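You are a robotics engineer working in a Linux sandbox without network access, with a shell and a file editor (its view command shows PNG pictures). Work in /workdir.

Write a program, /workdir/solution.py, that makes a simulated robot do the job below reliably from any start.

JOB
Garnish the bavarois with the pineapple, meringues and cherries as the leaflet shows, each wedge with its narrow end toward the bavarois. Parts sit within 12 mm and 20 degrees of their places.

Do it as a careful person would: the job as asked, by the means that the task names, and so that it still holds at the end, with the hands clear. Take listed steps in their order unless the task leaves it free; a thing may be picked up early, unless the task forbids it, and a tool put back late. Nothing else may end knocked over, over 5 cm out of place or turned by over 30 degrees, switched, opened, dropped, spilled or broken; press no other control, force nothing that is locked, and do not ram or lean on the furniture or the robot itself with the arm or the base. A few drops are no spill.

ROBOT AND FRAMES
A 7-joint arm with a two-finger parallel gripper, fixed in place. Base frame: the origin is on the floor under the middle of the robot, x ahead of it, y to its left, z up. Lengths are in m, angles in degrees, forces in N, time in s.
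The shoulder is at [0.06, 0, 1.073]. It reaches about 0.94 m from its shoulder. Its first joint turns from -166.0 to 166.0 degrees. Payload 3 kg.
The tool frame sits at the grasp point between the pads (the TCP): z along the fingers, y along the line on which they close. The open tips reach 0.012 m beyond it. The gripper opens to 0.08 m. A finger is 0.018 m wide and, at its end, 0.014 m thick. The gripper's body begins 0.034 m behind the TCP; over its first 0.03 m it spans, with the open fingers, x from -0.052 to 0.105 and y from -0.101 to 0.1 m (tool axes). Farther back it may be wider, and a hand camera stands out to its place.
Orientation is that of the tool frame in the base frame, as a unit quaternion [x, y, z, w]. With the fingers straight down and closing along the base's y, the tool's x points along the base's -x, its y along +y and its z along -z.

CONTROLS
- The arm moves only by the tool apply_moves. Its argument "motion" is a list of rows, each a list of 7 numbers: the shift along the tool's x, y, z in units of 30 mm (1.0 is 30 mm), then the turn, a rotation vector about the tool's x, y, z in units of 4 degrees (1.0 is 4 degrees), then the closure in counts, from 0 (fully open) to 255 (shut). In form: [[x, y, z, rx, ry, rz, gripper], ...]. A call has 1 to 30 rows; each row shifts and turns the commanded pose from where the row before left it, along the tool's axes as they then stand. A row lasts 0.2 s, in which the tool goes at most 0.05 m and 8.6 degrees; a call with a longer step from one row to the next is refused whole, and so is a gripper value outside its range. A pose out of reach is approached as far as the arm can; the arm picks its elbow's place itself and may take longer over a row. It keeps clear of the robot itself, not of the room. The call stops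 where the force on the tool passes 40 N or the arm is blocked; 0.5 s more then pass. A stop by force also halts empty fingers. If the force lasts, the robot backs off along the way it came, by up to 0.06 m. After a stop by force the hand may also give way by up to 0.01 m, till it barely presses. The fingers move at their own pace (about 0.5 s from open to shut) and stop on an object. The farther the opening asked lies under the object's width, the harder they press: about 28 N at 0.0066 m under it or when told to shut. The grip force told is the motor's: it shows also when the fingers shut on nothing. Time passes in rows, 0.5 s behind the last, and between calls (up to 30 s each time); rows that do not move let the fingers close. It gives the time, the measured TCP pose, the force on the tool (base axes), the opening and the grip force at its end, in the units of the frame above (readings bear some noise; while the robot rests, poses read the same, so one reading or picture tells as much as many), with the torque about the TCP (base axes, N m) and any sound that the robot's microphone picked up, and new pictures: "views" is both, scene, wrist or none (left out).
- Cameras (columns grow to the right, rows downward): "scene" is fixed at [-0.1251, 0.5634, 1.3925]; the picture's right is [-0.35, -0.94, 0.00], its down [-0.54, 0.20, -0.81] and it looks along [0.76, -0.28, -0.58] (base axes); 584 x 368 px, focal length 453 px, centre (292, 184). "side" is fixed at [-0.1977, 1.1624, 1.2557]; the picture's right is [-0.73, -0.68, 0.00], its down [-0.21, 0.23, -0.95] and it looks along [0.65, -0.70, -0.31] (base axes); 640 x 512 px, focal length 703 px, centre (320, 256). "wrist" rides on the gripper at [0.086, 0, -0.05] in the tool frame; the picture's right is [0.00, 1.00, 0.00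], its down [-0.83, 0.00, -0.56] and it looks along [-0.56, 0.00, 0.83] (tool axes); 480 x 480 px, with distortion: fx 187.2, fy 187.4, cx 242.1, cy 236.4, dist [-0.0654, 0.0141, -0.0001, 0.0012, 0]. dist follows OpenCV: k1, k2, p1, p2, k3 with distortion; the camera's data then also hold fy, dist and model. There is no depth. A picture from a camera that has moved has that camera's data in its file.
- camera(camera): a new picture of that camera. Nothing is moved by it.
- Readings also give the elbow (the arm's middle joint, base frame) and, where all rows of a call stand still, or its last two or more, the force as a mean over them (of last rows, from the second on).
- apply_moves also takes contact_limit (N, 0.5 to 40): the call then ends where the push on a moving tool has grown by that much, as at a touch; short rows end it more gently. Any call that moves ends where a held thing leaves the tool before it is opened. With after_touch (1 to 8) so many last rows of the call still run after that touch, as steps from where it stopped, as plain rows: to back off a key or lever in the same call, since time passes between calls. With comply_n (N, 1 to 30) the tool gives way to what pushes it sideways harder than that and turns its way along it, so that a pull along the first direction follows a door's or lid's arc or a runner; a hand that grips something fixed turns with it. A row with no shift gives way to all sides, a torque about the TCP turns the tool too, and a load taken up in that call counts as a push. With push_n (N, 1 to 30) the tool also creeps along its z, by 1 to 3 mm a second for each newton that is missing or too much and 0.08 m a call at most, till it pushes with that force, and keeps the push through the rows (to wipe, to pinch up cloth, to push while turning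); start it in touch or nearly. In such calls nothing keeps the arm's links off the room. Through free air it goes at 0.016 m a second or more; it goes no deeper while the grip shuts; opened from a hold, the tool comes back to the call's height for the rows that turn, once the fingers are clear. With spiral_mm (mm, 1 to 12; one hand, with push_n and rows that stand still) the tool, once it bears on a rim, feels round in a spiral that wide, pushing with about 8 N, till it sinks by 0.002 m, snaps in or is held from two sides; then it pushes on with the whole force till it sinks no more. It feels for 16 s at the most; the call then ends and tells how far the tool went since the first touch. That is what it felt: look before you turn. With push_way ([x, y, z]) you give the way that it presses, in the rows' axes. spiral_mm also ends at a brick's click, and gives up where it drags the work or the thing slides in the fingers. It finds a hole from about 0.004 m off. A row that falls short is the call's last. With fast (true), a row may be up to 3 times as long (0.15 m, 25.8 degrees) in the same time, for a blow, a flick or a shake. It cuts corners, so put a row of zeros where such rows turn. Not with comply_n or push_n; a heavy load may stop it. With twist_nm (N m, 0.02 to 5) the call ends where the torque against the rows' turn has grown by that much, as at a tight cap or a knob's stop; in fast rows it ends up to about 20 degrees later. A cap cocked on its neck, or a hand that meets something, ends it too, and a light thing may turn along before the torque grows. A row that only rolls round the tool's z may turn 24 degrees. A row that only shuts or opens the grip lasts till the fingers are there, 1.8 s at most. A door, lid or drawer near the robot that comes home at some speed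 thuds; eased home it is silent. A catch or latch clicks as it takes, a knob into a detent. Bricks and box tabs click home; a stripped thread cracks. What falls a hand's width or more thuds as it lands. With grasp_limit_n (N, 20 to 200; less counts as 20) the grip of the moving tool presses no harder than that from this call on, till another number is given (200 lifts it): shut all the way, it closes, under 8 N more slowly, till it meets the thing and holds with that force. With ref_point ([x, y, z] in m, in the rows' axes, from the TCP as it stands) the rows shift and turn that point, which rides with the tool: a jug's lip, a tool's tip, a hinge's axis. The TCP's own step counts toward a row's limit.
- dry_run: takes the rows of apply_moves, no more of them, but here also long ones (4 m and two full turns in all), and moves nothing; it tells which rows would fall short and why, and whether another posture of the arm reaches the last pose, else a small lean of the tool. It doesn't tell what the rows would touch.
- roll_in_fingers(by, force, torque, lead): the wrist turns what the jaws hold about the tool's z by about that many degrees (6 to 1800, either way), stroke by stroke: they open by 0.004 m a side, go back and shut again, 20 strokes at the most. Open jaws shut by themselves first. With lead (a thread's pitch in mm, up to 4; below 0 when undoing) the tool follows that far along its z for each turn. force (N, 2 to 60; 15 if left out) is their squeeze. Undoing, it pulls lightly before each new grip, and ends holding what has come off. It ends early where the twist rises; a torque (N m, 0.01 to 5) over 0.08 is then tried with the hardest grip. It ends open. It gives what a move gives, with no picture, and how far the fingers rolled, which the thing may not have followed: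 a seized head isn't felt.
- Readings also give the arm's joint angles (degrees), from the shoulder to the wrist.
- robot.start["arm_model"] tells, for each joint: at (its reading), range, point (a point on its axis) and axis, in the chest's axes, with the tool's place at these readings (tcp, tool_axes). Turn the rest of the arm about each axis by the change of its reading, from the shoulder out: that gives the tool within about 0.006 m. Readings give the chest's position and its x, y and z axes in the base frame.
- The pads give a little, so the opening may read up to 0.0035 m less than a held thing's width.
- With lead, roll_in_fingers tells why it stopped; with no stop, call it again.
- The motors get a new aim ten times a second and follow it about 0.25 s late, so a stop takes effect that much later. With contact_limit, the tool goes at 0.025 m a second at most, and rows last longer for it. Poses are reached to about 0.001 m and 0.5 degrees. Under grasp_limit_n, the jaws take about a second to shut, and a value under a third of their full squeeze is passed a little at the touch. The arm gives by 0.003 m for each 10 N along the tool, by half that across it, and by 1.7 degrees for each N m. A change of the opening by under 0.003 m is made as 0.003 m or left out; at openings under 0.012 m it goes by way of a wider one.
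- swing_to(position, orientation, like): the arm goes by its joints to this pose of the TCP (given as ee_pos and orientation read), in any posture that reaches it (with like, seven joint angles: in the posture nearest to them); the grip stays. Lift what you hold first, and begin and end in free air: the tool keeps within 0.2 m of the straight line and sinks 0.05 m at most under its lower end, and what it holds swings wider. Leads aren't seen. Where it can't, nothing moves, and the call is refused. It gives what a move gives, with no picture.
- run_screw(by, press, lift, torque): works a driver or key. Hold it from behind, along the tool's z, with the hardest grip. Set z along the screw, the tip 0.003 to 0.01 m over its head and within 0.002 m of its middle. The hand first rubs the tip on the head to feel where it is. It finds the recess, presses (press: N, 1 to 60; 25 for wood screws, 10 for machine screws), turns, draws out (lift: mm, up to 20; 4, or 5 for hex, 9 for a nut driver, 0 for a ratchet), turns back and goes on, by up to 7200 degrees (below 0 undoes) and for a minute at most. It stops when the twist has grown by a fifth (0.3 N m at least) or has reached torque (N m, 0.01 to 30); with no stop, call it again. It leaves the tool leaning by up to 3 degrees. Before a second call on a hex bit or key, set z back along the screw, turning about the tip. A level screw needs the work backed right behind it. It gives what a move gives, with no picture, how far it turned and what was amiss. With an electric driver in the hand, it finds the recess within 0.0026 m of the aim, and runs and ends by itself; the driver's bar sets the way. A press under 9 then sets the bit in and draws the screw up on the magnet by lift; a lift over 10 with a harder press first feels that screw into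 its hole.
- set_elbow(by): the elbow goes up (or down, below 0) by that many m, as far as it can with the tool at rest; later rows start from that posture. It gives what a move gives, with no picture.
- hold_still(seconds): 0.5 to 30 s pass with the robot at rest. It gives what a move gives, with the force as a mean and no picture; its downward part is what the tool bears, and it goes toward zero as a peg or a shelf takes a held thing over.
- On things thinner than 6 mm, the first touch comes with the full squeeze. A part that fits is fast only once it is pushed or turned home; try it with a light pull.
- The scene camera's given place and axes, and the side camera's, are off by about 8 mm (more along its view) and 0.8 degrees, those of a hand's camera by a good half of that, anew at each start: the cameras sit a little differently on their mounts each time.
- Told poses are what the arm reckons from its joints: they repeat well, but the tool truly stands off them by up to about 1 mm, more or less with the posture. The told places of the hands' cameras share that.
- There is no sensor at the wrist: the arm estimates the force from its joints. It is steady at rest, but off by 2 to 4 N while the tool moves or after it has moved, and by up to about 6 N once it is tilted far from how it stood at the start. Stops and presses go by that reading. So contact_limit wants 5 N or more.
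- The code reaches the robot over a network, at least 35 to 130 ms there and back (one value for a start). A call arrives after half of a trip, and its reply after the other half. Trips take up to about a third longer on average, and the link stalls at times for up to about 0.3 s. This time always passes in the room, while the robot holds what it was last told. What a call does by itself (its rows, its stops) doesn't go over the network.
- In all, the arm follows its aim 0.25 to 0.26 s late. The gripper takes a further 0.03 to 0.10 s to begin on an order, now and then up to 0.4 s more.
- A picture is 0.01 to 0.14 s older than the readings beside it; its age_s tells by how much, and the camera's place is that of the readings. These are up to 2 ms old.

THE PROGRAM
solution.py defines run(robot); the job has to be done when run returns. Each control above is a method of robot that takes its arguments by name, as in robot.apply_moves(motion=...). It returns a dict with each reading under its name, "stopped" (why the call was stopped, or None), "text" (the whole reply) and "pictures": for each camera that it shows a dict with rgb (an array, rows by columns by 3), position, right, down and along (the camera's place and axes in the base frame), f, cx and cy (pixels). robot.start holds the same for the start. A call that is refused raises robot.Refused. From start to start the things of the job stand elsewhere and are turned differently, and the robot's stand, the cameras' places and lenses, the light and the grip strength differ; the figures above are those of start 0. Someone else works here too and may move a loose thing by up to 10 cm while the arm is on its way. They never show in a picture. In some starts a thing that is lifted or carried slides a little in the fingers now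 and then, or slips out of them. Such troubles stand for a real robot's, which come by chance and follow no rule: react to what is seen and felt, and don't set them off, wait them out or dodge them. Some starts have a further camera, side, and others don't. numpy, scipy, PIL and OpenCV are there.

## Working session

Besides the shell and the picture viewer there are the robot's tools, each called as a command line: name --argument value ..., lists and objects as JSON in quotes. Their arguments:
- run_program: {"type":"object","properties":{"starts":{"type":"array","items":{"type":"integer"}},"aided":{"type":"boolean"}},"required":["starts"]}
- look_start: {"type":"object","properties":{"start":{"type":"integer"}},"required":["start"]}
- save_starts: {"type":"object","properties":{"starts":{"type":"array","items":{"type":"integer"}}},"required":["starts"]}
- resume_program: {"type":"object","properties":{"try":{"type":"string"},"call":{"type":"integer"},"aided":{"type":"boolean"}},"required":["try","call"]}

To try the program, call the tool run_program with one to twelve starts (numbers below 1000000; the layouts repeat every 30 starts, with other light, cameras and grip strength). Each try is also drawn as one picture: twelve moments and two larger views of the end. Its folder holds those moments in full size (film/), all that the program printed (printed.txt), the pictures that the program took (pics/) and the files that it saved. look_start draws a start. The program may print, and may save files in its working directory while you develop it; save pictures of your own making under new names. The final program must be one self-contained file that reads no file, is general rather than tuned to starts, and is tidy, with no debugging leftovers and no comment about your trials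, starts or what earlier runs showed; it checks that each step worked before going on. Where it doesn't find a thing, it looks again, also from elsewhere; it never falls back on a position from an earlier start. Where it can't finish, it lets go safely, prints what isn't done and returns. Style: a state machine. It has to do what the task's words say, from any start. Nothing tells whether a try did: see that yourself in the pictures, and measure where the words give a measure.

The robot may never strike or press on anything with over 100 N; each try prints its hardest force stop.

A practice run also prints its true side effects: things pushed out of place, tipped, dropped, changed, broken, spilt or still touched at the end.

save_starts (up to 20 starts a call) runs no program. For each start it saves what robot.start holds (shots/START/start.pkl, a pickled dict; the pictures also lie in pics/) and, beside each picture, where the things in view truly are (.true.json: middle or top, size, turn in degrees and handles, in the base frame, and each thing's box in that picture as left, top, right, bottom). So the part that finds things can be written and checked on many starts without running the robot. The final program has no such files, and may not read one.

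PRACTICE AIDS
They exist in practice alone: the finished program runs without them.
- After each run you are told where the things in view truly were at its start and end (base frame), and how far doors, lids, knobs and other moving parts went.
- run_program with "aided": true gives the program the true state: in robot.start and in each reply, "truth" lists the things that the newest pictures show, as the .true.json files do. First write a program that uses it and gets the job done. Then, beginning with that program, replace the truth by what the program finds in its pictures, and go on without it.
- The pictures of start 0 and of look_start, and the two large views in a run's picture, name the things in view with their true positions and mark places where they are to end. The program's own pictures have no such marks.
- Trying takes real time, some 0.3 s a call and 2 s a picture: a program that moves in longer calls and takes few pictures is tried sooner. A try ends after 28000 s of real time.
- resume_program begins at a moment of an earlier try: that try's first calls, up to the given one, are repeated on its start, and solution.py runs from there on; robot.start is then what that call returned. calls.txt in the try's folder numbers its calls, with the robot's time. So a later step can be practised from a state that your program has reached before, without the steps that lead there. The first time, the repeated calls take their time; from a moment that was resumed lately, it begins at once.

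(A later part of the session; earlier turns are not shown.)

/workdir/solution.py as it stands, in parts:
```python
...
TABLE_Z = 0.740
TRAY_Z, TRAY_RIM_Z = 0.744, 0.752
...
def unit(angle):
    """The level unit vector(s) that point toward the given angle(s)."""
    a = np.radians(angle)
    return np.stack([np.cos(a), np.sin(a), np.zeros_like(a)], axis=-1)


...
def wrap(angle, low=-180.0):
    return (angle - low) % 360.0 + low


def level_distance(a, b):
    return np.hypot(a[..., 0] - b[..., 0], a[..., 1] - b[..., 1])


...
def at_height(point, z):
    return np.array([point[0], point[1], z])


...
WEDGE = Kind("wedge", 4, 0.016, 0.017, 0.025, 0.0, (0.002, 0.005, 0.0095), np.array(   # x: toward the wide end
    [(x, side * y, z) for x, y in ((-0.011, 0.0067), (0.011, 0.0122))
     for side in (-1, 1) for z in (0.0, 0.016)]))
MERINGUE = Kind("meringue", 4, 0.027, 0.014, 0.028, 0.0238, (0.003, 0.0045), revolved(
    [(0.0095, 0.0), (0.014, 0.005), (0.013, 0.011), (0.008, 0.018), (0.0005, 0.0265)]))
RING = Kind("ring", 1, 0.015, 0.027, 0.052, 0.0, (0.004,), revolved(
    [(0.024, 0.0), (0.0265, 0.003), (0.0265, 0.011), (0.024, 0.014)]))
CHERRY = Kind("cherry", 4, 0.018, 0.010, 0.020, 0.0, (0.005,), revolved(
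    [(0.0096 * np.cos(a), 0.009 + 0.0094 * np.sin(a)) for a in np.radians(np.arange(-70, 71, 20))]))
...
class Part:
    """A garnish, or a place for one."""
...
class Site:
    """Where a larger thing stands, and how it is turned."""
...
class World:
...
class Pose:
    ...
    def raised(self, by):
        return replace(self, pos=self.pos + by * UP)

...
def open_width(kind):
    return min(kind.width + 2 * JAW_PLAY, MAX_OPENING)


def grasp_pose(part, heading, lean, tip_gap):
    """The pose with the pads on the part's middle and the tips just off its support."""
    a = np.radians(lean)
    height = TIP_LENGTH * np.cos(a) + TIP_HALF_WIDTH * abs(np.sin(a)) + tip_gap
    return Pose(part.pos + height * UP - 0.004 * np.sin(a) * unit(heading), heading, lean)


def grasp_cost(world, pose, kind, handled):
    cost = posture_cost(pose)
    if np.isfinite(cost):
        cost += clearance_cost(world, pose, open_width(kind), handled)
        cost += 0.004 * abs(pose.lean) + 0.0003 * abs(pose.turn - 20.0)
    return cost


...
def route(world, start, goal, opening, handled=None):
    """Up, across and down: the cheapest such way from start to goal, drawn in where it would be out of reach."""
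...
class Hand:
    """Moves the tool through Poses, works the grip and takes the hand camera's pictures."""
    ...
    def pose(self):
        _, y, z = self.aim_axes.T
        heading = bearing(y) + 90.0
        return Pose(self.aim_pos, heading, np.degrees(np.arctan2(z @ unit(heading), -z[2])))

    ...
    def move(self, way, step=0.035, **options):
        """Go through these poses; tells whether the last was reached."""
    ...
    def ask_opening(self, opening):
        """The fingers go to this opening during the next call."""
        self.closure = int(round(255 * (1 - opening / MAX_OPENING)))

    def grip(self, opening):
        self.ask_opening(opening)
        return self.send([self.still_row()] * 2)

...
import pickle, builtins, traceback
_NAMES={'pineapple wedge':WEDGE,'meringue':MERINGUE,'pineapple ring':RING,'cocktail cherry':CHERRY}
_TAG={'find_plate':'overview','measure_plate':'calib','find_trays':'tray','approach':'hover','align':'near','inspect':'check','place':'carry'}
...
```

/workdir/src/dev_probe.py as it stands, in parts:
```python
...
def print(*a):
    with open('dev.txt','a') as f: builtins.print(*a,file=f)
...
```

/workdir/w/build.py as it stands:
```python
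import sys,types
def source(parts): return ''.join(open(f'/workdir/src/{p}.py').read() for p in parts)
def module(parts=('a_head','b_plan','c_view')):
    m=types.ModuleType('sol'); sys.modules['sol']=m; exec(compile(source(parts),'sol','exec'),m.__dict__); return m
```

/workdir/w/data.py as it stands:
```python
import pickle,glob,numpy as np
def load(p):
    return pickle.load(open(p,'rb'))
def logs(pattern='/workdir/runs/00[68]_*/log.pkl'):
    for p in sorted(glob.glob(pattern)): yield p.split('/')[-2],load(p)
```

```bash
cd /workdir && python3 - <<'EOF'
import sys; sys.path.insert(0,'/workdir/w')
from data import *
L=load('runs/017_start29/log.pkl')
for i in (98,99,100,112,113,114,115,116,124,125):
    t,r=L[i]; m=[th for th in r.get('truth',[]) if th['name']=='meringue' and np.hypot(*(np.array(th['centre'])-r['ee_pos'])[:2])<0.03]
    print(i,t,r['clock'],r['ee_pos'],r['ft_force'],r['opening'],r['grasp_force'],[(x['centre'],x['size'],x['yaw']) for x in m])
print('--- all meringue grasps')
for name,L in logs('runs/01[67]_*/log.pkl'):
    g=[(r['opening']*1000,r['grasp_force']) for (t,r),(t0,r0) in zip(L[1:],L) if t=='grasp' and t0=='grasp' and r0['opening']>0.035 and r0['opening']<0.044 and r['opening']<0.03 and abs(r0['opening']-0.042)<0.0015]
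    print(name,' '.join('%.1f/%.1f'%x for x in g[:6]))
EOF
cat w/mkprobe.py | head -80; tail -30 runs/013_start4/printed.txt | cut -c1-160
```

```text
98 grasp 191.1 [0.7774, 0.0704, 0.7621] [-3.1, 0.4, -2.1] 0.042 0.1 [([0.778, 0.067, 0.757], [0.028, 0.027, 0.027], -40.0)]
99 grasp 192.7 [0.7774, 0.0704, 0.762] [-3.0, 0.4, -2.0] 0.025 8.0 [([0.778, 0.067, 0.758], [0.028, 0.027, 0.027], -40.0)]
100 grasp 194.1 [0.7767, 0.0703, 0.7872] [-2.4, 2.5, -2.4] 0.025 7.9 [([0.777, 0.067, 0.783], [0.028, 0.027, 0.027], -40.0)]
112 near 219.9 [0.8456, 0.0112, 0.7921] [-1.2, 0.0, -1.5] 0.0421 0.0 [([0.848, 0.01, 0.757], [0.028, 0.027, 0.027], -40.0)]
113 grasp 222.8 [0.8461, 0.0114, 0.7618] [-1.4, -1.8, -1.6] 0.0421 0.0 [([0.848, 0.01, 0.757], [0.028, 0.027, 0.027], -40.0)]
114 grasp 224.3 [0.8461, 0.0113, 0.7619] [-1.4, -1.8, -1.6] 0.0232 2.1 [([0.855, 0.01, 0.757], [0.028, 0.027, 0.027], -48.0)]
115 grasp 225.6 [0.8456, 0.0116, 0.7861] [-1.1, 0.3, -1.6] 0.0236 0.0 [([0.855, 0.01, 0.757], [0.028, 0.027, 0.027], -48.0)]
116 recover 226.8 [0.8456, 0.0115, 0.7861] [-1.1, 0.3, -1.5] 0.0415 0.1 [([0.855, 0.01, 0.757], [0.028, 0.027, 0.027], -48.0)]
124 grasp 241.1 [0.8537, 0.0116, 0.761] [-0.2, -1.4, -1.5] 0.0415 0.0 [([0.855, 0.01, 0.757], [0.028, 0.027, 0.027], -48.0)]
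125 grasp 242.2 [0.8536, 0.0117, 0.7609] [-0.2, -1.5, -1.5] 0.0236 0.0 [([0.855, 0.01, 0.757], [0.028, 0.027, 0.027], -48.0)]
--- all meringue grasps
016_start0 25.7/9.1 25.7/5.6 26.4/10.5 26.0/7.2
017_start1 25.5/8.1 25.5/7.8 25.8/9.5 25.8/6.0
017_start2 25.6/9.6 26.0/9.0 25.6/6.3 25.6/8.3
017_start20 25.5/8.8 25.3/9.1 25.5/7.1 25.5/8.0
017_start24 26.0/10.9 25.7/7.5 25.7/8.4 25.7/8.2
017_start29 25.0/8.0 23.2/2.1 23.6/0.0 23.6/0.0 23.6/0.1 23.6/0.0
017_start3 25.5/8.9 25.5/6.8 26.6/10.0 26.0/9.0
import pickle
L=pickle.load(open('w/layouts.pkl','rb')); D={}
for s,l in L.items():
    d=pickle.load(open(f'shots/{s}/start.pkl','rb'))
    D[tuple(d['ee_pos'])]=([round(float(x),3) for x in l['plate']],float(l['yaw']),*[round(float(x),3) for x in l['leaf']])
open('solution.py','w').write(open('src/a_head.py').read()+open('src/b_plan.py').read()+open('src/dev_probe.py').read().replace('LEAFDATA',repr(D)))
ask 28.55 1.0s 29.1/0.0 29.1/0.0 | 1.0s 29.1/0.0 29.1/0.1
ask 28.24 1.0s 28.0/0.1 28.0/0.1 | 1.0s 28.0/0.0 28.0/0.1
ask 27.92 0.8s 28.0/0.1 28.0/0.1 | 0.8s 28.0/0.1 28.0/0.1
ask 27.61 1.0s 28.0/0.1 28.0/0.2 | 1.0s 28.0/0.2 28.0/0.0
ask 27.29 1.0s 26.9/0.1 26.9/0.1 | 0.8s 26.9/0.1 26.9/0.2
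ask 26.98 1.0s 26.9/0.0 26.9/0.1 | 0.9s 26.9/0.1 26.9/0.0
ask 26.67 1.0s 26.9/0.1 26.9/0.1 | 0.8s 26.9/0.0 26.9/0.0
ask 26.35 0.8s 26.0/0.5 26.0/0.2 | 1.1s 26.3/0.3 26.3/0.4
ask 26.04 5.7s 26.3/0.1 26.3/0.3 | 5.7s 26.3/0.8 26.3/0.1
ask 25.73 1.0s 25.8/1.7 25.8/1.5 | 1.0s 26.0/0.4 26.0/1.3
ask 25.41 1.0s 25.5/1.9S 25.5/2.2 | 1.5s 24.9/0.1 24.9/0.0
ask 25.10 1.0s 24.9/0.0 24.9/0.0 | 1.0s 24.9/0.1 24.9/0.0
ask 24.78 1.0s 24.9/0.1 24.9/0.0 | 1.1s 24.9/0.1 24.9/0.1
ask 24.47 1.0s 24.1/1.0 24.1/0.8 | 0.8s 24.4/1.0 24.4/0.2
ask 24.16 0.8s 24.4/0.6 24.4/0.6 | 5.6s 24.4/0.1 24.4/0.1
ask 23.84 1.1s 24.1/1.2 24.1/1.4 | 5.6s 24.1/1.1 24.1/1.3
ask 23.53 1.2s 23.8/2.1 23.8/2.5 | 1.3s 23.0/7.2 23.0/7.6
ask 23.22 1.1s 23.8/2.7 23.8/3.2 | 1.0s 23.5/4.0 23.5/4.0
ask 22.90 0.8s 23.5/4.4 23.5/4.2 | 1.0s 23.5/4.1 23.5/4.1
ask 22.59 1.0s 23.5/4.4 23.5/4.4 | 1.0s 23.5/4.6 23.5/4.7
ask 22.27 1.5s 22.1/1.3S 22.4/2.7 | 1.2s 19.9/30.6 19.9/30.9
ask 21.96 1.0s 22.1/1.7 22.1/1.0 | 0.9s 19.9/31.7 19.6/30.9
```

```bash
cd /workdir && cat > src/dev_probe2.py <<'EOF'


import pickle
_N={'pineapple wedge':WEDGE,'meringue':MERINGUE,'pineapple ring':RING,'cocktail cherry':CHERRY}
def run(robot):
    lay=LAYOUTS[tuple(robot.start['ee_pos'])] if tuple(robot.start['ee_pos']) in LAYOUTS else None
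    h=Hand(robot); W=World(plate=Site(np.array([*lay['plate'],0.0]),lay['yaw']),leaflet=Site(np.array([*lay['leaf'][:2],TABLE_Z]),lay['leaf'][2]))
    W.parts=[Part(_N[n],at_height(c,TRAY_Z),y) for n,c,y in lay['things']]
    rng=np.random.default_rng(int(1e4*abs(robot.start['ee_pos'][0])))
    out=open('dev.txt','w')
    def truth(part,new=False):
        T=robot.camera(camera='wrist')['truth'] if new else h.reading['truth']
        c=[t for t in T if _N.get(t['name']) is part.kind]
        return min(c,key=lambda t:level_distance(np.array(t['centre']),part.pos))
    for idx,part in enumerate(W.parts):
        k=part.kind
        if k.name not in PLAN: continue
        first_time=True
        for rep in range(REPS[k.name]):
            lean,gap,dx,ask,end=PLAN[k.name](rng,rep)
            def pose_for():
                hs=[part.yaw+end,part.yaw+end+180*(end%180!=0)] if k is WEDGE else np.arange(0,360,10.)
                def mk(hd):
                    p=grasp_pose(part,hd,lean,gap/1000); return replace(p,pos=p.pos+dx/1000*unit(hd))
                c,p=min(((grasp_cost(W,grasp_pose(part,hd,lean,0.003),k,part)+0.002*abs(mk(hd).turn-h.pose.turn),mk(hd)) for hd in hs),key=first)
                return p if np.isfinite(c) else None
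            p=pose_for()
            if p is None: continue
            h.ask_opening(open_width(k)); h.grip_limit=200
            h.move(route(W,h.pose,p.raised(0.035),open_width(k)))
            if first_time:
                for _ in range(6):
                    t=truth(part,True); moved=level_distance(np.array(t['centre']),part.pos)>0.003
                    part.pos,part.yaw=at_height(t['centre'],TRAY_Z),t['yaw']
                    if not moved and _>0: break
                first_time=False; p=pose_for()
                if p is None: continue
                h.move(route(W,h.pose,p.raised(0.035),open_width(k)))
            ok=h.move([p],0.005,contact_limit=8)
            t0=truth(part); z=h.reading['ee_pos'][2]-p.pos[2]; c0=h.reading['clock']
            if ok:
                h.grip(ask/1000); o,f,dt=h.opening,h.reading['grasp_force'],h.reading['clock']-c0; t1=truth(part)
                h.move([p.raised(0.012)],0.012); t2=truth(part); o2,f2=h.opening,h.reading['grasp_force']
                h.move([p.raised(0.001)],0.004,contact_limit=8)
                d=1000*(np.array(t1['centre'])-t0['centre'])
                print('%s%d rep %d lean %d end %d gap %.1f dx %.1f ask %.1f z %.1f | %.1f/%.1f %.1fs then %.1f/%.1f | moved %.0f %.0f yaw %.0f up %.0f tilt %d size %s'%(k.name,idx,rep,lean,end,gap,dx,ask,1000*z,1000*o,f,dt,1000*o2,f2,d@unit(p.heading),d@unit(p.heading+90),wrap(t1['yaw']-t0['yaw']),1000*(t2['centre'][2]-t0['centre'][2]),t2['tilt'],t2['size']==t0['size']),file=out,flush=True)
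            else: print(k.name,idx,'touch lean %d gap %.1f z %.1f'%(lean,gap,1000*z),file=out,flush=True)
            h.grip(open_width(k)); h.move([h.pose.raised(0.035)],0.02)
            t=truth(part); part.pos,part.yaw=at_height(t['centre'],TRAY_Z),t['yaw']
            if t['tilt']>10 or (ok and f2<1): break
EOF
cat > w/mkprobe2.py <<'EOF'
import sys,pickle; sys.path.insert(0,'/workdir/w')
from build import source
L=pickle.load(open('w/layouts.pkl','rb')); D={}
for s,l in L.items():
    d=pickle.load(open(f'shots/{s}/start.pkl','rb'))
    D[tuple(d['ee_pos'])]=dict(plate=[float(x) for x in l['plate']],yaw=float(l['yaw']),leaf=[round(float(x),3) for x in l['leaf']],things=[(t['name'],t['centre'],t['yaw']) for t in l['things'] if t['name'] in('pineapple wedge','meringue','pineapple ring','cocktail cherry')])
print([s for s,l in L.items() if len([t for t in l['things'] if t['name'] in('pineapple wedge','meringue','pineapple ring','cocktail cherry')])==13])
open('solution.py','w').write(source(['a_head','b_plan','c_view','d_job','dev_probe2'])+'LAYOUTS='+repr(D)+'\n'+open(sys.argv[1]).read())
EOF
cat > /tmp/plan.py <<'EOF'
PLAN={'meringue':lambda r,rep:(r.choice([0,0,20,20,20,35]),r.choice([1.5,3,4.5,6]) ,r.choice([-4,-2,0,2,4,6]),23.8,0),
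      'cocktail':None,
      'cherry':lambda r,rep:(r.choice([0,20]),5,r.choice([-2,0,2]),r.choice([17.5,17,16.5,16,15.5,15,14.5]),0),
      'wedge':lambda r,rep:(r.choice([0,20]),r.choice([2,5]),r.choice([-2,0,2]),r.choice([23,22,21,20,19]),r.choice([0,180,0,180,90])),
      'ring':lambda r,rep:(0,4,0,[49,48,47,46][rep],0)}
REPS={'meringue':2,'cherry':2,'wedge':2,'ring':4}
EOF
python3 w/mkprobe2.py /tmp/plan.py
```

```text
[0, 1, 2, 3, 4, 5, 6, 7, 8, 9, 10, 11, 12, 13, 14, 15, 16, 17, 18, 19, 20, 21, 22, 23, 24, 25, 26, 27, 28, 29]
```

run_program --starts '[2,3,4,22,15,29]' --aided true

```text
start 2: the program ran to its end; ended at 366 s after 230 calls; force stops 0; side effects: none; picture: runs/018_start2/film.png
truly, at the start (base frame, m): pineapple ring middle [0.338, 0.486, 0.751], turned -66.0 degrees; pineapple wedge middle [0.218, 0.384, 0.752], turned -46.0 degrees; meringue middle [0.803, 0.035, 0.757], turned -46.0 degrees; cocktail cherry middle [0.718, -0.048, 0.753], turned -46.0 degrees; pineapple wedge middle [0.182, 0.467, 0.752], turned 34.0 degrees; meringue middle [0.741, 0.1, 0.757], turned -46.0 degrees; cocktail cherry middle [0.655, 0.017, 0.753], turned -46.0 degrees; pineapple wedge middle [0.284, 0.413, 0.752], turned 139.0 degrees; meringue middle [0.759, -0.008, 0.757], turned -46.0 degrees; cocktail cherry middle [0.679, -0.084, 0.753], turned -46.0 degrees; pineapple wedge middle [0.248, 0.496, 0.752], turned -126.0 degrees; meringue middle [0.696, 0.057, 0.757], turned -46.0 degrees; cocktail cherry middle [0.617, -0.02, 0.753], turned -46.0 degrees
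truly, at the end (base frame, m): pineapple ring middle [0.344, 0.488, 0.751], turned -68.0 degrees; pineapple wedge middle [0.218, 0.386, 0.752], turned -49.0 degrees; meringue middle [0.8, 0.035, 0.757], turned -45.0 degrees; cocktail cherry middle [0.717, -0.048, 0.753], turned -46.0 degrees; pineapple wedge middle [0.182, 0.468, 0.752], turned 34.0 degrees; meringue middle [0.741, 0.1, 0.757], turned -46.0 degrees; cocktail cherry middle [0.655, 0.018, 0.753], turned -47.0 degrees; pineapple wedge middle [0.285, 0.414, 0.752], turned 139.0 degrees; meringue middle [0.757, -0.008, 0.757], turned -45.0 degrees; cocktail cherry middle [0.676, -0.085, 0.753], turned -46.0 degrees; pineapple wedge middle [0.247, 0.498, 0.752], turned -127.0 degrees; meringue middle [0.693, 0.057, 0.757], turned -46.0 degrees; cocktail cherry middle [0.617, -0.02, 0.753], turned -46.0 degrees; baking tray middle [0.711, 0.008, 0.746], turned -46.0 degrees; bavarois middle [0.518, 0.214, 0.779], turned -45.0 degrees

start 3: the program ran to its end; ended at 335 s after 229 calls; force stops 0; side effects: none; picture: runs/018_start3/film.png
truly, at the start (base frame, m): pineapple ring middle [0.112, 0.56, 0.751], turned -4.0 degrees; pineapple wedge middle [0.147, 0.407, 0.752], turned 16.0 degrees; meringue middle [0.69, 0.549, 0.757], turned 15.0 degrees; cocktail cherry middle [0.722, 0.434, 0.753], turned 15.0 degrees; pineapple wedge middle [0.057, 0.413, 0.752], turned 96.0 degrees; meringue middle [0.603, 0.525, 0.757], turned 15.0 degrees; cocktail cherry middle [0.635, 0.41, 0.753], turned 15.0 degrees; pineapple wedge middle [0.151, 0.479, 0.752], turned -159.0 degrees; meringue middle [0.707, 0.489, 0.757], turned 15.0 degrees; cocktail cherry middle [0.736, 0.383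, 0.753], turned 15.0 degrees; pineapple wedge middle [0.062, 0.485, 0.752], turned -64.0 degrees; meringue middle [0.62, 0.465, 0.757], turned 15.0 degrees; cocktail cherry middle [0.649, 0.359, 0.753], turned 15.0 degrees; bavarois middle [0.365, 0.468, 0.779], turned 0.0 degrees; baking tray middle [0.669, 0.455, 0.746], turned 15.0 degrees; baking tray middle [0.107, 0.485, 0.746], turned -4.0 degrees
truly, at the end (base frame, m): pineapple ring middle [0.115, 0.558, 0.751], turned -1.0 degrees; pineapple wedge middle [0.147, 0.405, 0.752], turned 16.0 degrees; meringue middle [0.69, 0.548, 0.757], turned 17.0 degrees; cocktail cherry middle [0.72, 0.434, 0.753], turned 15.0 degrees; pineapple wedge middle [0.057, 0.412, 0.752], turned 96.0 degrees; meringue middle [0.603, 0.524, 0.757], turned 18.0 degrees; cocktail cherry middle [0.635, 0.411, 0.753], turned 15.0 degrees; pineapple wedge middle [0.153, 0.479, 0.752], turned -157.0 degrees; meringue middle [0.706, 0.487, 0.757], turned 16.0 degrees; cocktail cherry middle [0.735, 0.381, 0.753], turned 15.0 degrees; pineapple wedge middle [0.062, 0.484, 0.752], turned -64.0 degrees; meringue middle [0.62, 0.466, 0.757], turned 15.0 degrees; cocktail cherry middle [0.647, 0.357, 0.753], turned 15.0 degrees; baking tray middle [0.669, 0.456, 0.746], turned 15.0 degrees; bavarois middle [0.365, 0.468, 0.779], turned 0.0 degrees

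start 4: the program ran to its end; ended at 322 s after 207 calls; force stops 0; side effects: garnish cherry2 broken; picture: runs/018_start4/film.png
truly, at the start (base frame, m): pineapple ring middle [0.024, 0.597, 0.751], turned -4.0 degrees; pineapple wedge middle [0.058, 0.444, 0.752], turned 16.0 degrees; meringue middle [0.649, 0.62, 0.757], turned 8.0 degrees; cocktail cherry middle [0.666, 0.502, 0.753], turned 8.0 degrees; pineapple wedge middle [-0.032, 0.451, 0.752], turned 96.0 degrees; meringue middle [0.56, 0.607, 0.757], turned 8.0 degrees; cocktail cherry middle [0.577, 0.49, 0.753], turned 8.0 degrees; pineapple wedge middle [0.063, 0.515, 0.752], turned -159.0 degrees; meringue middle [0.658, 0.559, 0.757], turned 8.0 degrees; cocktail cherry middle [0.673, 0.45, 0.753], turned 8.0 degrees; pineapple wedge middle [-0.027, 0.522, 0.752], turned -64.0 degrees; meringue middle [0.569, 0.546, 0.757], turned 8.0 degrees; cocktail cherry middle [0.584, 0.437, 0.753], turned 8.0 degrees
truly, at the end (base frame, m): pineapple ring middle [0.024, 0.596, 0.751], turned -5.0 degrees; pineapple wedge middle [0.057, 0.443, 0.752], turned 15.0 degrees; meringue middle [0.65, 0.622, 0.757], turned 9.0 degrees; cocktail cherry middle [0.664, 0.504, 0.753], turned 8.0 degrees; pineapple wedge middle [-0.032, 0.45, 0.752], turned 95.0 degrees; meringue middle [0.56, 0.611, 0.757], turned 7.0 degrees; cocktail cherry middle [0.574, 0.491, 0.753], turned 8.0 degrees; pineapple wedge middle [0.062, 0.515, 0.752], turned -160.0 degrees; meringue middle [0.658, 0.559, 0.757], turned 8.0 degrees; cocktail cherry middle [0.673, 0.449, 0.753], turned 8.0 degrees; pineapple wedge middle [-0.027, 0.523, 0.752], turned -65.0 degrees; meringue middle [0.566, 0.547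, 0.757], turned 6.0 degrees; cocktail cherry middle [0.582, 0.439, 0.753], turned 10.0 degrees; baking tray middle [0.617, 0.53, 0.746], turned 8.0 degrees; bavarois middle [0.315, 0.518, 0.779], turned 0.0 degrees

start 22: the program ran to its end; ended at 321 s after 218 calls; force stops 0; side effects: none; picture: runs/018_start22/film.png
truly, at the start (base frame, m): pineapple ring middle [0.011, 0.645, 0.751], turned 5.0 degrees; pineapple wedge middle [0.069, 0.499, 0.752], turned 25.0 degrees; meringue middle [0.608, 0.64, 0.757], turned 0.0 degrees; cocktail cherry middle [0.608, 0.521, 0.753], turned 0.0 degrees; pineapple wedge middle [-0.02, 0.491, 0.752], turned 105.0 degrees; meringue middle [0.518, 0.641, 0.757], turned 0.0 degrees; cocktail cherry middle [0.518, 0.522, 0.753], turned 0.0 degrees; pineapple wedge middle [0.063, 0.571, 0.752], turned -150.0 degrees; meringue middle [0.608, 0.578, 0.757], turned 0.0 degrees; cocktail cherry middle [0.607, 0.468, 0.753], turned 0.0 degrees; pineapple wedge middle [-0.027, 0.563, 0.752], turned -55.0 degrees; meringue middle [0.518, 0.579, 0.757], turned 0.0 degrees; cocktail cherry middle [0.517, 0.469, 0.753], turned 0.0 degrees; bavarois middle [0.315, 0.568, 0.779], turned 0.0 degrees; baking tray middle [0.563, 0.556, 0.746], turned 0.0 degrees
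truly, at the end (base frame, m): pineapple ring middle [0.011, 0.644, 0.751], turned 4.0 degrees; pineapple wedge middle [0.069, 0.499, 0.752], turned 25.0 degrees; meringue middle [0.609, 0.638, 0.757], turned 3.0 degrees; cocktail cherry middle [0.609, 0.519, 0.753], turned 0.0 degrees; pineapple wedge middle [-0.02, 0.491, 0.752], turned 105.0 degrees; meringue middle [0.517, 0.641, 0.757], turned 0.0 degrees; cocktail cherry middle [0.518, 0.523, 0.753], turned 0.0 degrees; pineapple wedge middle [0.064, 0.569, 0.752], turned -149.0 degrees; meringue middle [0.608, 0.579, 0.757], turned 1.0 degrees; cocktail cherry middle [0.607, 0.468, 0.753], turned 0.0 degrees; pineapple wedge middle [-0.027, 0.563, 0.752], turned -55.0 degrees; meringue middle [0.517, 0.579, 0.757], turned 1.0 degrees; cocktail cherry middle [0.517, 0.469, 0.753], turned 0.0 degrees; baking tray middle [0.563, 0.556, 0.746], turned 0.0 degrees; bavarois middle [0.315, 0.568, 0.779], turned 0.0 degrees; white pizza box right back ear middle [0.508, 0.561, 0.556], turned to 0.0 degrees (shut 90.0, open 0.0)
truly, parts that move: white pizza box right front ear turns from 90 (shut) to 0 (open) degrees: -0 at the start, -0 to -0 on the way, -0 at the end; white pizza box right back ear turns from 90 (shut) to 0 (open) degrees: 0 at the start, 0 to 0 on the way, 0 at the end

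start 15: the program ran to its end; ended at 293 s after 201 calls; force stops 0; side effects: none; picture: runs/018_start15/film.png
truly, at the start (base frame, m): pineapple ring middle [0.488, 0.567, 0.751], turned -57.0 degrees; pineapple wedge middle [0.387, 0.447, 0.752], turned -37.0 degrees; meringue middle [0.913, 0.166, 0.757], turned -40.0 degrees; cocktail cherry middle [0.836, 0.075, 0.753], turned -40.0 degrees; pineapple wedge middle [0.338, 0.523, 0.752], turned 43.0 degrees; meringue middle [0.844, 0.224, 0.757], turned -40.0 degrees; cocktail cherry middle [0.767, 0.133, 0.753], turned -40.0 degrees; pineapple wedge middle [0.447, 0.487, 0.752], turned 148.0 degrees; meringue middle [0.873, 0.119, 0.757], turned -40.0 degrees; cocktail cherry middle [0.802, 0.034, 0.753], turned -40.0 degrees; pineapple wedge middle [0.398, 0.562, 0.752], turned -117.0 degrees; meringue middle [0.804, 0.176, 0.757], turned -40.0 degrees; cocktail cherry middle [0.733, 0.092, 0.753], turned -40.0 degrees; bavarois middle [0.624, 0.32, 0.779], turned -45.0 degrees; baking tray middle [0.425, 0.526, 0.746], turned -57.0 degrees
truly, at the end (base frame, m): pineapple ring middle [0.489, 0.565, 0.751], turned -54.0 degrees; pineapple wedge middle [0.386, 0.448, 0.752], turned -37.0 degrees; meringue middle [0.913, 0.166, 0.757], turned -40.0 degrees; cocktail cherry middle [0.838, 0.075, 0.753], turned -40.0 degrees; pineapple wedge middle [0.338, 0.522, 0.752], turned 41.0 degrees; meringue middle [0.844, 0.224, 0.757], turned -40.0 degrees; cocktail cherry middle [0.768, 0.133, 0.753], turned -40.0 degrees; pineapple wedge middle [0.448, 0.486, 0.752], turned 148.0 degrees; meringue middle [0.874, 0.118, 0.757], turned -38.0 degrees; cocktail cherry middle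 [0.802, 0.031, 0.753], turned -39.0 degrees; pineapple wedge middle [0.4, 0.563, 0.752], turned -117.0 degrees; meringue middle [0.804, 0.175, 0.757], turned -39.0 degrees; cocktail cherry middle [0.735, 0.089, 0.753], turned -42.0 degrees; baking tray middle [0.824, 0.13, 0.746], turned -40.0 degrees; bavarois middle [0.624, 0.32, 0.779], turned -45.0 degrees; white pizza box right back ear middle [0.756, 0.179, 0.556], turned to 0.0 degrees (shut 90.0, open 0.0)
truly, parts that move: white pizza box right lid wing turns from 90 (shut) to 0 (open) degrees: 0 at the start, 0 to 0 on the way, 0 at the end; white pizza box right back ear turns from 90 (shut) to 0 (open) degrees: 0 at the start, 0 to 0 on the way, 0 at the end; white pizza box lid turns from 90 (shut) to 0 (open) degrees: 0 at the start, 0 to 0 on the way, 0 at the end

start 29: the program ran to its end; ended at 316 s after 215 calls; force stops 0; side effects: garnish meringue0 broken; garnish meringue1 broken; picture: runs/018_start29/film.png
truly, at the start (base frame, m): pineapple ring middle [0.417, 0.478, 0.751], turned -35.0 degrees; pineapple wedge middle [0.366, 0.329, 0.752], turned -15.0 degrees; meringue middle [0.887, 0.057, 0.757], turned -40.0 degrees; cocktail cherry middle [0.811, -0.034, 0.753], turned -40.0 degrees; pineapple wedge middle [0.293, 0.382, 0.752], turned 65.0 degrees; meringue middle [0.818, 0.115, 0.757], turned -40.0 degrees; cocktail cherry middle [0.742, 0.024, 0.753], turned -40.0 degrees; pineapple wedge middle [0.408, 0.388, 0.752], turned 170.0 degrees; meringue middle [0.848, 0.01, 0.757], turned -40.0 degrees; cocktail cherry middle [0.777, -0.075, 0.753], turned -40.0 degrees; pineapple wedge middle [0.335, 0.44, 0.752], turned -95.0 degrees; meringue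 middle [0.778, 0.067, 0.757], turned -40.0 degrees; cocktail cherry middle [0.708, -0.017, 0.753], turned -40.0 degrees; baking tray middle [0.373, 0.417, 0.746], turned -35.0 degrees
truly, at the end (base frame, m): pineapple ring middle [0.368, 0.489, 0.751], turned -35.0 degrees; pineapple wedge middle [0.366, 0.329, 0.752], turned -16.0 degrees; meringue middle [0.887, 0.055, 0.757], turned -38.0 degrees; cocktail cherry middle [0.811, -0.038, 0.753], turned -41.0 degrees; pineapple wedge middle [0.293, 0.38, 0.752], turned 64.0 degrees; meringue middle [0.818, 0.115, 0.757], turned -39.0 degrees; cocktail cherry middle [0.742, 0.019, 0.753], turned -41.0 degrees; pineapple wedge middle [0.41, 0.388, 0.752], turned 169.0 degrees; meringue middle [0.849, 0.01, 0.757], turned -35.0 degrees; cocktail cherry middle [0.779, -0.076, 0.753], turned -40.0 degrees; pineapple wedge middle [0.336, 0.441, 0.752], turned -95.0 degrees; meringue middle [0.784, 0.068, 0.757], turned -39.0 degrees; cocktail cherry middle [0.71, -0.018, 0.753], turned -41.0 degrees; baking tray middle [0.798, 0.02, 0.746], turned -40.0 degrees; bavarois middle [0.589, 0.214, 0.779], turned -45.0 degrees
```

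```bash
cd /workdir; for k in meringue; do grep -H "^$k" runs/018_*/dev.txt | sed 's/runs.018_start//; s/.dev.txt:/ /; s/ end 0//; s/ ask 23.8//; s/ size True//; s/meringue/m/' | sort -k6,6n -k8,8n -k10,10n; done
```

```text
4 m11 rep 1 lean 0 gap 1.5 dx -4.0 z -0.1 | 25.5/8.6 1.2s then 25.5/8.8 | moved 1 1 yaw -1 up 13 tilt 0
2 m5 rep 1 lean 0 gap 3.0 dx -2.0 z 0.5 | 25.2/6.2 1.0s then 25.2/6.7 | moved 0 0 yaw 0 up 12 tilt 0
22 m8 rep 1 lean 0 gap 3.0 dx 2.0 z -0.2 | 25.9/7.1 1.2s then 25.9/6.5 | moved 0 0 yaw 1 up 13 tilt 0
4 m5 rep 0 lean 0 gap 4.5 dx -2.0 z -0.6 | 25.5/8.1 1.0s then 25.5/9.3 | moved 1 2 yaw -3 up 13 tilt 0
22 m11 rep 1 lean 0 gap 4.5 dx 2.0 z -0.1 | 26.2/7.2 1.2s then 26.2/7.2 | moved 1 1 yaw 1 up 13 tilt 0
22 m5 rep 0 lean 0 gap 4.5 dx 6.0 z -0.6 | 26.2/9.0 1.1s then 26.2/8.9 | moved 1 -1 yaw 0 up 13 tilt 0
2 m8 rep 1 lean 0 gap 6.0 dx -4.0 z 0.5 | 25.6/6.7 1.2s then 25.6/6.4 | moved 0 1 yaw 2 up 12 tilt 1
3 m11 rep 0 lean 20 gap 1.5 dx -4.0 z -0.3 | 26.3/9.1 1.0s then 26.3/9.2 | moved 0 0 yaw 0 up 13 tilt 0
3 m2 rep 1 lean 20 gap 1.5 dx -2.0 z -0.7 | 25.8/7.5 1.2s then 25.8/7.7 | moved 0 0 yaw 2 up 12 tilt 0
4 m5 rep 1 lean 20 gap 1.5 dx -2.0 z -0.8 | 25.5/9.3 1.2s then 25.5/9.8 | moved 0 1 yaw 1 up 13 tilt 0
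2 m5 rep 0 lean 20 gap 1.5 dx 0.0 z 0.4 | 25.8/9.7 1.2s then 25.6/9.9 | moved 0 0 yaw 0 up 12 tilt 0
22 m11 rep 0 lean 20 gap 1.5 dx 0.0 z -0.1 | 26.2/7.1 1.2s then 26.2/7.6 | moved 0 0 yaw 0 up 12 tilt 0
22 m5 rep 1 lean 20 gap 1.5 dx 0.0 z -0.4 | 26.6/9.2 1.2s then 26.6/9.2 | moved 0 0 yaw 0 up 13 tilt 0
2 m11 rep 0 lean 20 gap 1.5 dx 2.0 z 0.4 | 25.6/8.2 1.3s then 25.6/8.4 | moved 0 -1 yaw 0 up 13 tilt 2
4 m11 rep 0 lean 20 gap 1.5 dx 2.0 z -0.6 | 25.5/10.6 1.2s then 25.5/10.0 | moved -1 1 yaw -1 up 13 tilt 0
15 m8 rep 0 lean 20 gap 1.5 dx 6.0 z 0.1 | 25.7/8.2 1.1s then 25.7/7.5 | moved 0 -1 yaw 1 up 13 tilt 0
29 m5 rep 0 lean 20 gap 1.5 dx 6.0 z 0.8 | 23.7/0.1 1.6s then 23.7/0.1 | moved 0 0 yaw 1 up 0 tilt 0
3 m8 rep 0 lean 20 gap 3.0 dx -4.0 z -0.5 | 25.8/7.6 1.2s then 25.8/6.4 | moved -1 -1 yaw 1 up 13 tilt 0
22 m8 rep 0 lean 20 gap 3.0 dx -2.0 z 0.7 | 25.9/7.0 1.2s then 25.9/7.1 | moved -0 1 yaw 0 up 13 tilt 0
29 m8 rep 1 lean 20 gap 3.0 dx -2.0 z 0.1 | 24.8/8.2 1.2s then 25.0/8.6 | moved 0 0 yaw 0 up 13 tilt 0
22 m2 rep 1 lean 20 gap 3.0 dx 4.0 z 0.1 | 25.9/6.9 1.2s then 25.6/6.8 | moved -1 -1 yaw 2 up 13 tilt 0
29 m11 rep 1 lean 20 gap 3.0 dx 4.0 z 1.0 | 24.4/6.5 1.7s then 24.4/6.4 | moved 1 1 yaw 2 up 12 tilt 1
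29 m2 rep 0 lean 20 gap 3.0 dx 4.0 z -0.1 | 24.1/0.0 2.1s then 24.1/0.1 | moved 0 -2 yaw 2 up 0 tilt 0
15 m8 rep 1 lean 20 gap 4.5 dx -4.0 z 0.0 | 25.5/7.1 1.1s then 25.5/7.6 | moved 0 0 yaw 1 up 13 tilt 0
2 m11 rep 1 lean 20 gap 4.5 dx 0.0 z 0.3 | 25.2/7.4 1.0s then 25.2/7.5 | moved 0 -1 yaw 0 up 13 tilt 2
15 m11 rep 1 lean 20 gap 4.5 dx 4.0 z -0.1 | 25.5/8.8 1.2s then 25.5/9.0 | moved 1 -1 yaw 1 up 13 tilt 0
2 m2 rep 0 lean 20 gap 6.0 dx -4.0 z -0.1 | 25.8/8.2 1.3s then 25.8/8.5 | moved -0 1 yaw -1 up 13 tilt 2
29 m8 rep 0 lean 20 gap 6.0 dx -4.0 z 0.2 | 24.8/3.0 1.0s then 24.8/4.0 | moved 1 -2 yaw 5 up 11 tilt 5
3 m11 rep 1 lean 20 gap 6.0 dx -4.0 z 0.3 | 26.0/8.9 1.2s then 26.0/9.3 | moved -0 -1 yaw 0 up 12 tilt 0
3 m5 rep 1 lean 20 gap 6.0 dx -4.0 z 0.8 | 25.8/6.0 1.2s then 25.8/6.1 | moved 1 -1 yaw 2 up 12 tilt 1
3 m8 rep 1 lean 20 gap 6.0 dx -2.0 z 0.2 | 25.5/5.8 1.2s then 25.5/5.5 | moved 0 -1 yaw 0 up 13 tilt 0
2 m8 rep 0 lean 20 gap 6.0 dx 0.0 z 1.1 | 25.8/7.6 1.2s then 25.8/7.7 | moved -0 1 yaw -1 up 12 tilt 0
29 m11 rep 0 lean 20 gap 6.0 dx 0.0 z 0.1 | 24.9/10.1 1.4s then 24.9/10.4 | moved 0 0 yaw -1 up 12 tilt 0
3 m5 rep 0 lean 20 gap 6.0 dx 0.0 z -0.7 | 25.8/8.4 1.1s then 25.8/8.0 | moved 0 0 yaw 1 up 13 tilt 3
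15 m11 rep 0 lean 20 gap 6.0 dx 2.0 z -0.3 | 25.5/9.0 1.2s then 25.5/9.3 | moved -0 -1 yaw 1 up 13 tilt 1
2 m2 rep 1 lean 20 gap 6.0 dx 2.0 z -0.1 | 25.8/8.3 1.2s then 25.8/8.0 | moved 0 0 yaw -1 up 13 tilt 4
4 m2 rep 1 lean 20 gap 6.0 dx 6.0 z 1.1 | 25.2/7.9 1.4s then 25.2/7.5 | moved 0 1 yaw 1 up 11 tilt 0
22 m2 rep 0 lean 35 gap 3.0 dx -2.0 z 0.1 | 25.9/7.4 1.2s then 25.9/6.5 | moved 0 -1 yaw 1 up 13 tilt 0
3 m2 rep 0 lean 35 gap 3.0 dx 6.0 z -1.0 | 25.8/8.1 1.2s then 25.8/8.2 | moved 0 0 yaw 0 up 13 tilt 0
```

```bash
cd /workdir && python3 - <<'EOF'
import glob,re,collections
R=collections.defaultdict(list)
for p in sorted(glob.glob('runs/018_*/dev.txt')):
    s=p.split('start')[1].split('/')[0]
    for l in open(p):
        m=re.match(r'([a-z]+)(\d+) rep (\d) lean (-?\d+) end (\d+) gap ([\d.]+) dx (\S+) ask (\S+) z \S+ \| ([\d.]+)/([\d.]+) (\S+)s then ([\d.]+)/([\d.]+) \| moved (\S+) (\S+) yaw (\S+) up (\S+)',l)
        if not m: print(s,l.strip()); continue
        g=m.groups(); k=g[0]+(' end' if g[0]=='wedge' and g[4]=='90' else '')
        R[k,float(g[7])].append('%s:%s/%s%s'%(s,g[8],g[9],'(%ss)'%g[10] if float(g[10])>1.4 else '')+('' if int(g[16])>9 else '!'))
for k in sorted(R):
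    if k[0]!='meringue': print(k,' '.join(R[k]))
import sys; sys.path.insert(0,'w')
from data import *
for s in range(30):
    d=load(f'shots/{s}/start.pkl'); print(s,d['opening'],end='; ')
EOF
```

```text
2 ring 0 touch lean 0 gap 4.0 z 3.8
2 ring 0 touch lean 0 gap 4.0 z 4.2
2 ring 0 touch lean 0 gap 4.0 z 4.1
('cherry', 14.5) 2:17.0/11.9 2:17.2/12.2 22:17.6/11.8 29:16.5/17.0 29:16.5/16.6
('cherry', 15.0) 15:17.4/12.0 15:17.4/12.2 2:17.6/11.0 29:17.3/14.5 3:17.6/10.2 4:17.4/15.2
('cherry', 15.5) 15:17.7/13.9 22:17.6/8.4 22:17.9/9.5 29:17.3/13.6 3:17.9/9.3 3:17.6/9.0 3:17.6/8.8 4:17.6/12.3 4:17.6/12.1
('cherry', 16.0) 15:17.7/7.8 15:17.7/11.1 2:17.8/8.9 22:18.2/7.9 3:17.9/8.2
('cherry', 16.5) 15:18.2/5.7 15:18.2/6.7 2:17.8/4.7(1.8s) 2:18.0/6.7 22:18.2/5.9 22:18.2/5.4 22:18.6/5.9 29:17.8/6.5 29:17.8/8.5(1.7s) 29:17.7/4.6 4:18.2/6.7 4:18.2/7.4
('cherry', 17.0) 2:18.0/5.3 2:18.6/5.0 22:18.6/4.8 29:18.0/8.0 3:18.5/5.0
('cherry', 17.5) 15:19.0/4.8 3:18.8/3.0 3:18.5/2.6 4:18.8/4.8 4:12.6/28.4!
('ring', 46.0) 15:48.6/14.4 2:49.6/18.3(1.7s)! 22:48.6/9.0(1.7s) 29:48.6/16.5 3:49.0/13.8 4:48.4/17.1
('ring', 47.0) 15:49.4/10.6 22:49.3/6.2 29:49.0/16.5 3:49.6/11.8 4:49.3/16.6
('ring', 48.0) 15:49.7/9.5 22:49.9/3.8 29:49.6/13.6 3:50.1/7.8 4:50.4/12.6
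('ring', 49.0) 15:50.4/6.0 22:50.2/3.3 29:50.4/9.5(1.7s) 3:50.7/5.8 4:50.7/10.6
('wedge', 19.0) 22:24.0/17.1 29:22.6/21.1(1.7s) 3:23.2/17.1(1.7s)
('wedge', 20.0) 15:23.4/20.9 15:23.1/18.9 2:24.0/18.8 2:22.8/14.3 22:24.0/14.5 22:23.0/9.0 22:24.3/14.0(1.7s) 29:22.8/19.7 3:22.4/11.5 3:23.8/18.1
('wedge', 21.0) 15:23.1/10.2 2:23.6/11.2 2:24.2/14.8 29:23.2/14.5 29:24.3/19.0 29:24.0/20.1 3:24.4/16.5 4:23.5/18.2 4:23.0/11.8
('wedge', 22.0) 15:24.7/12.9 15:24.4/14.5 15:24.4/14.7 2:24.8/12.1 22:24.3/6.7 22:24.0/9.4 29:24.3/14.5 3:24.4/8.5 4:24.4/12.5
('wedge', 23.0) 15:24.7/10.9 2:25.2/7.4 4:23.5/5.0 4:24.9/9.4
('wedge end', 20.0) 15:23.9/19.2 4:23.0/17.7 4:23.8/21.0
('wedge end', 21.0) 2:24.0/14.8 3:24.1/13.3
('wedge end', 22.0) 29:24.1/14.9 3:24.4/9.7
('wedge end', 23.0) 2:24.6/7.9(1.5s) 4:24.4/10.2
0 0.08; 1 0.0801; 2 0.08; 3 0.0801; 4 0.0801; 5 0.0801; 6 0.08; 7 0.08; 8 0.0801; 9 0.0799; 10 0.0799; 11 0.08; 12 0.08; 13 0.0799; 14 0.08; 15 0.0801; 16 0.08; 17 0.08; 18 0.08; 19 0.08; 20 0.08; 21 0.08; 22 0.08; 23 0.0801; 24 0.08; 25 0.08; 26 0.0802; 27 0.08; 28 0.0801; 29 0.08; 
```

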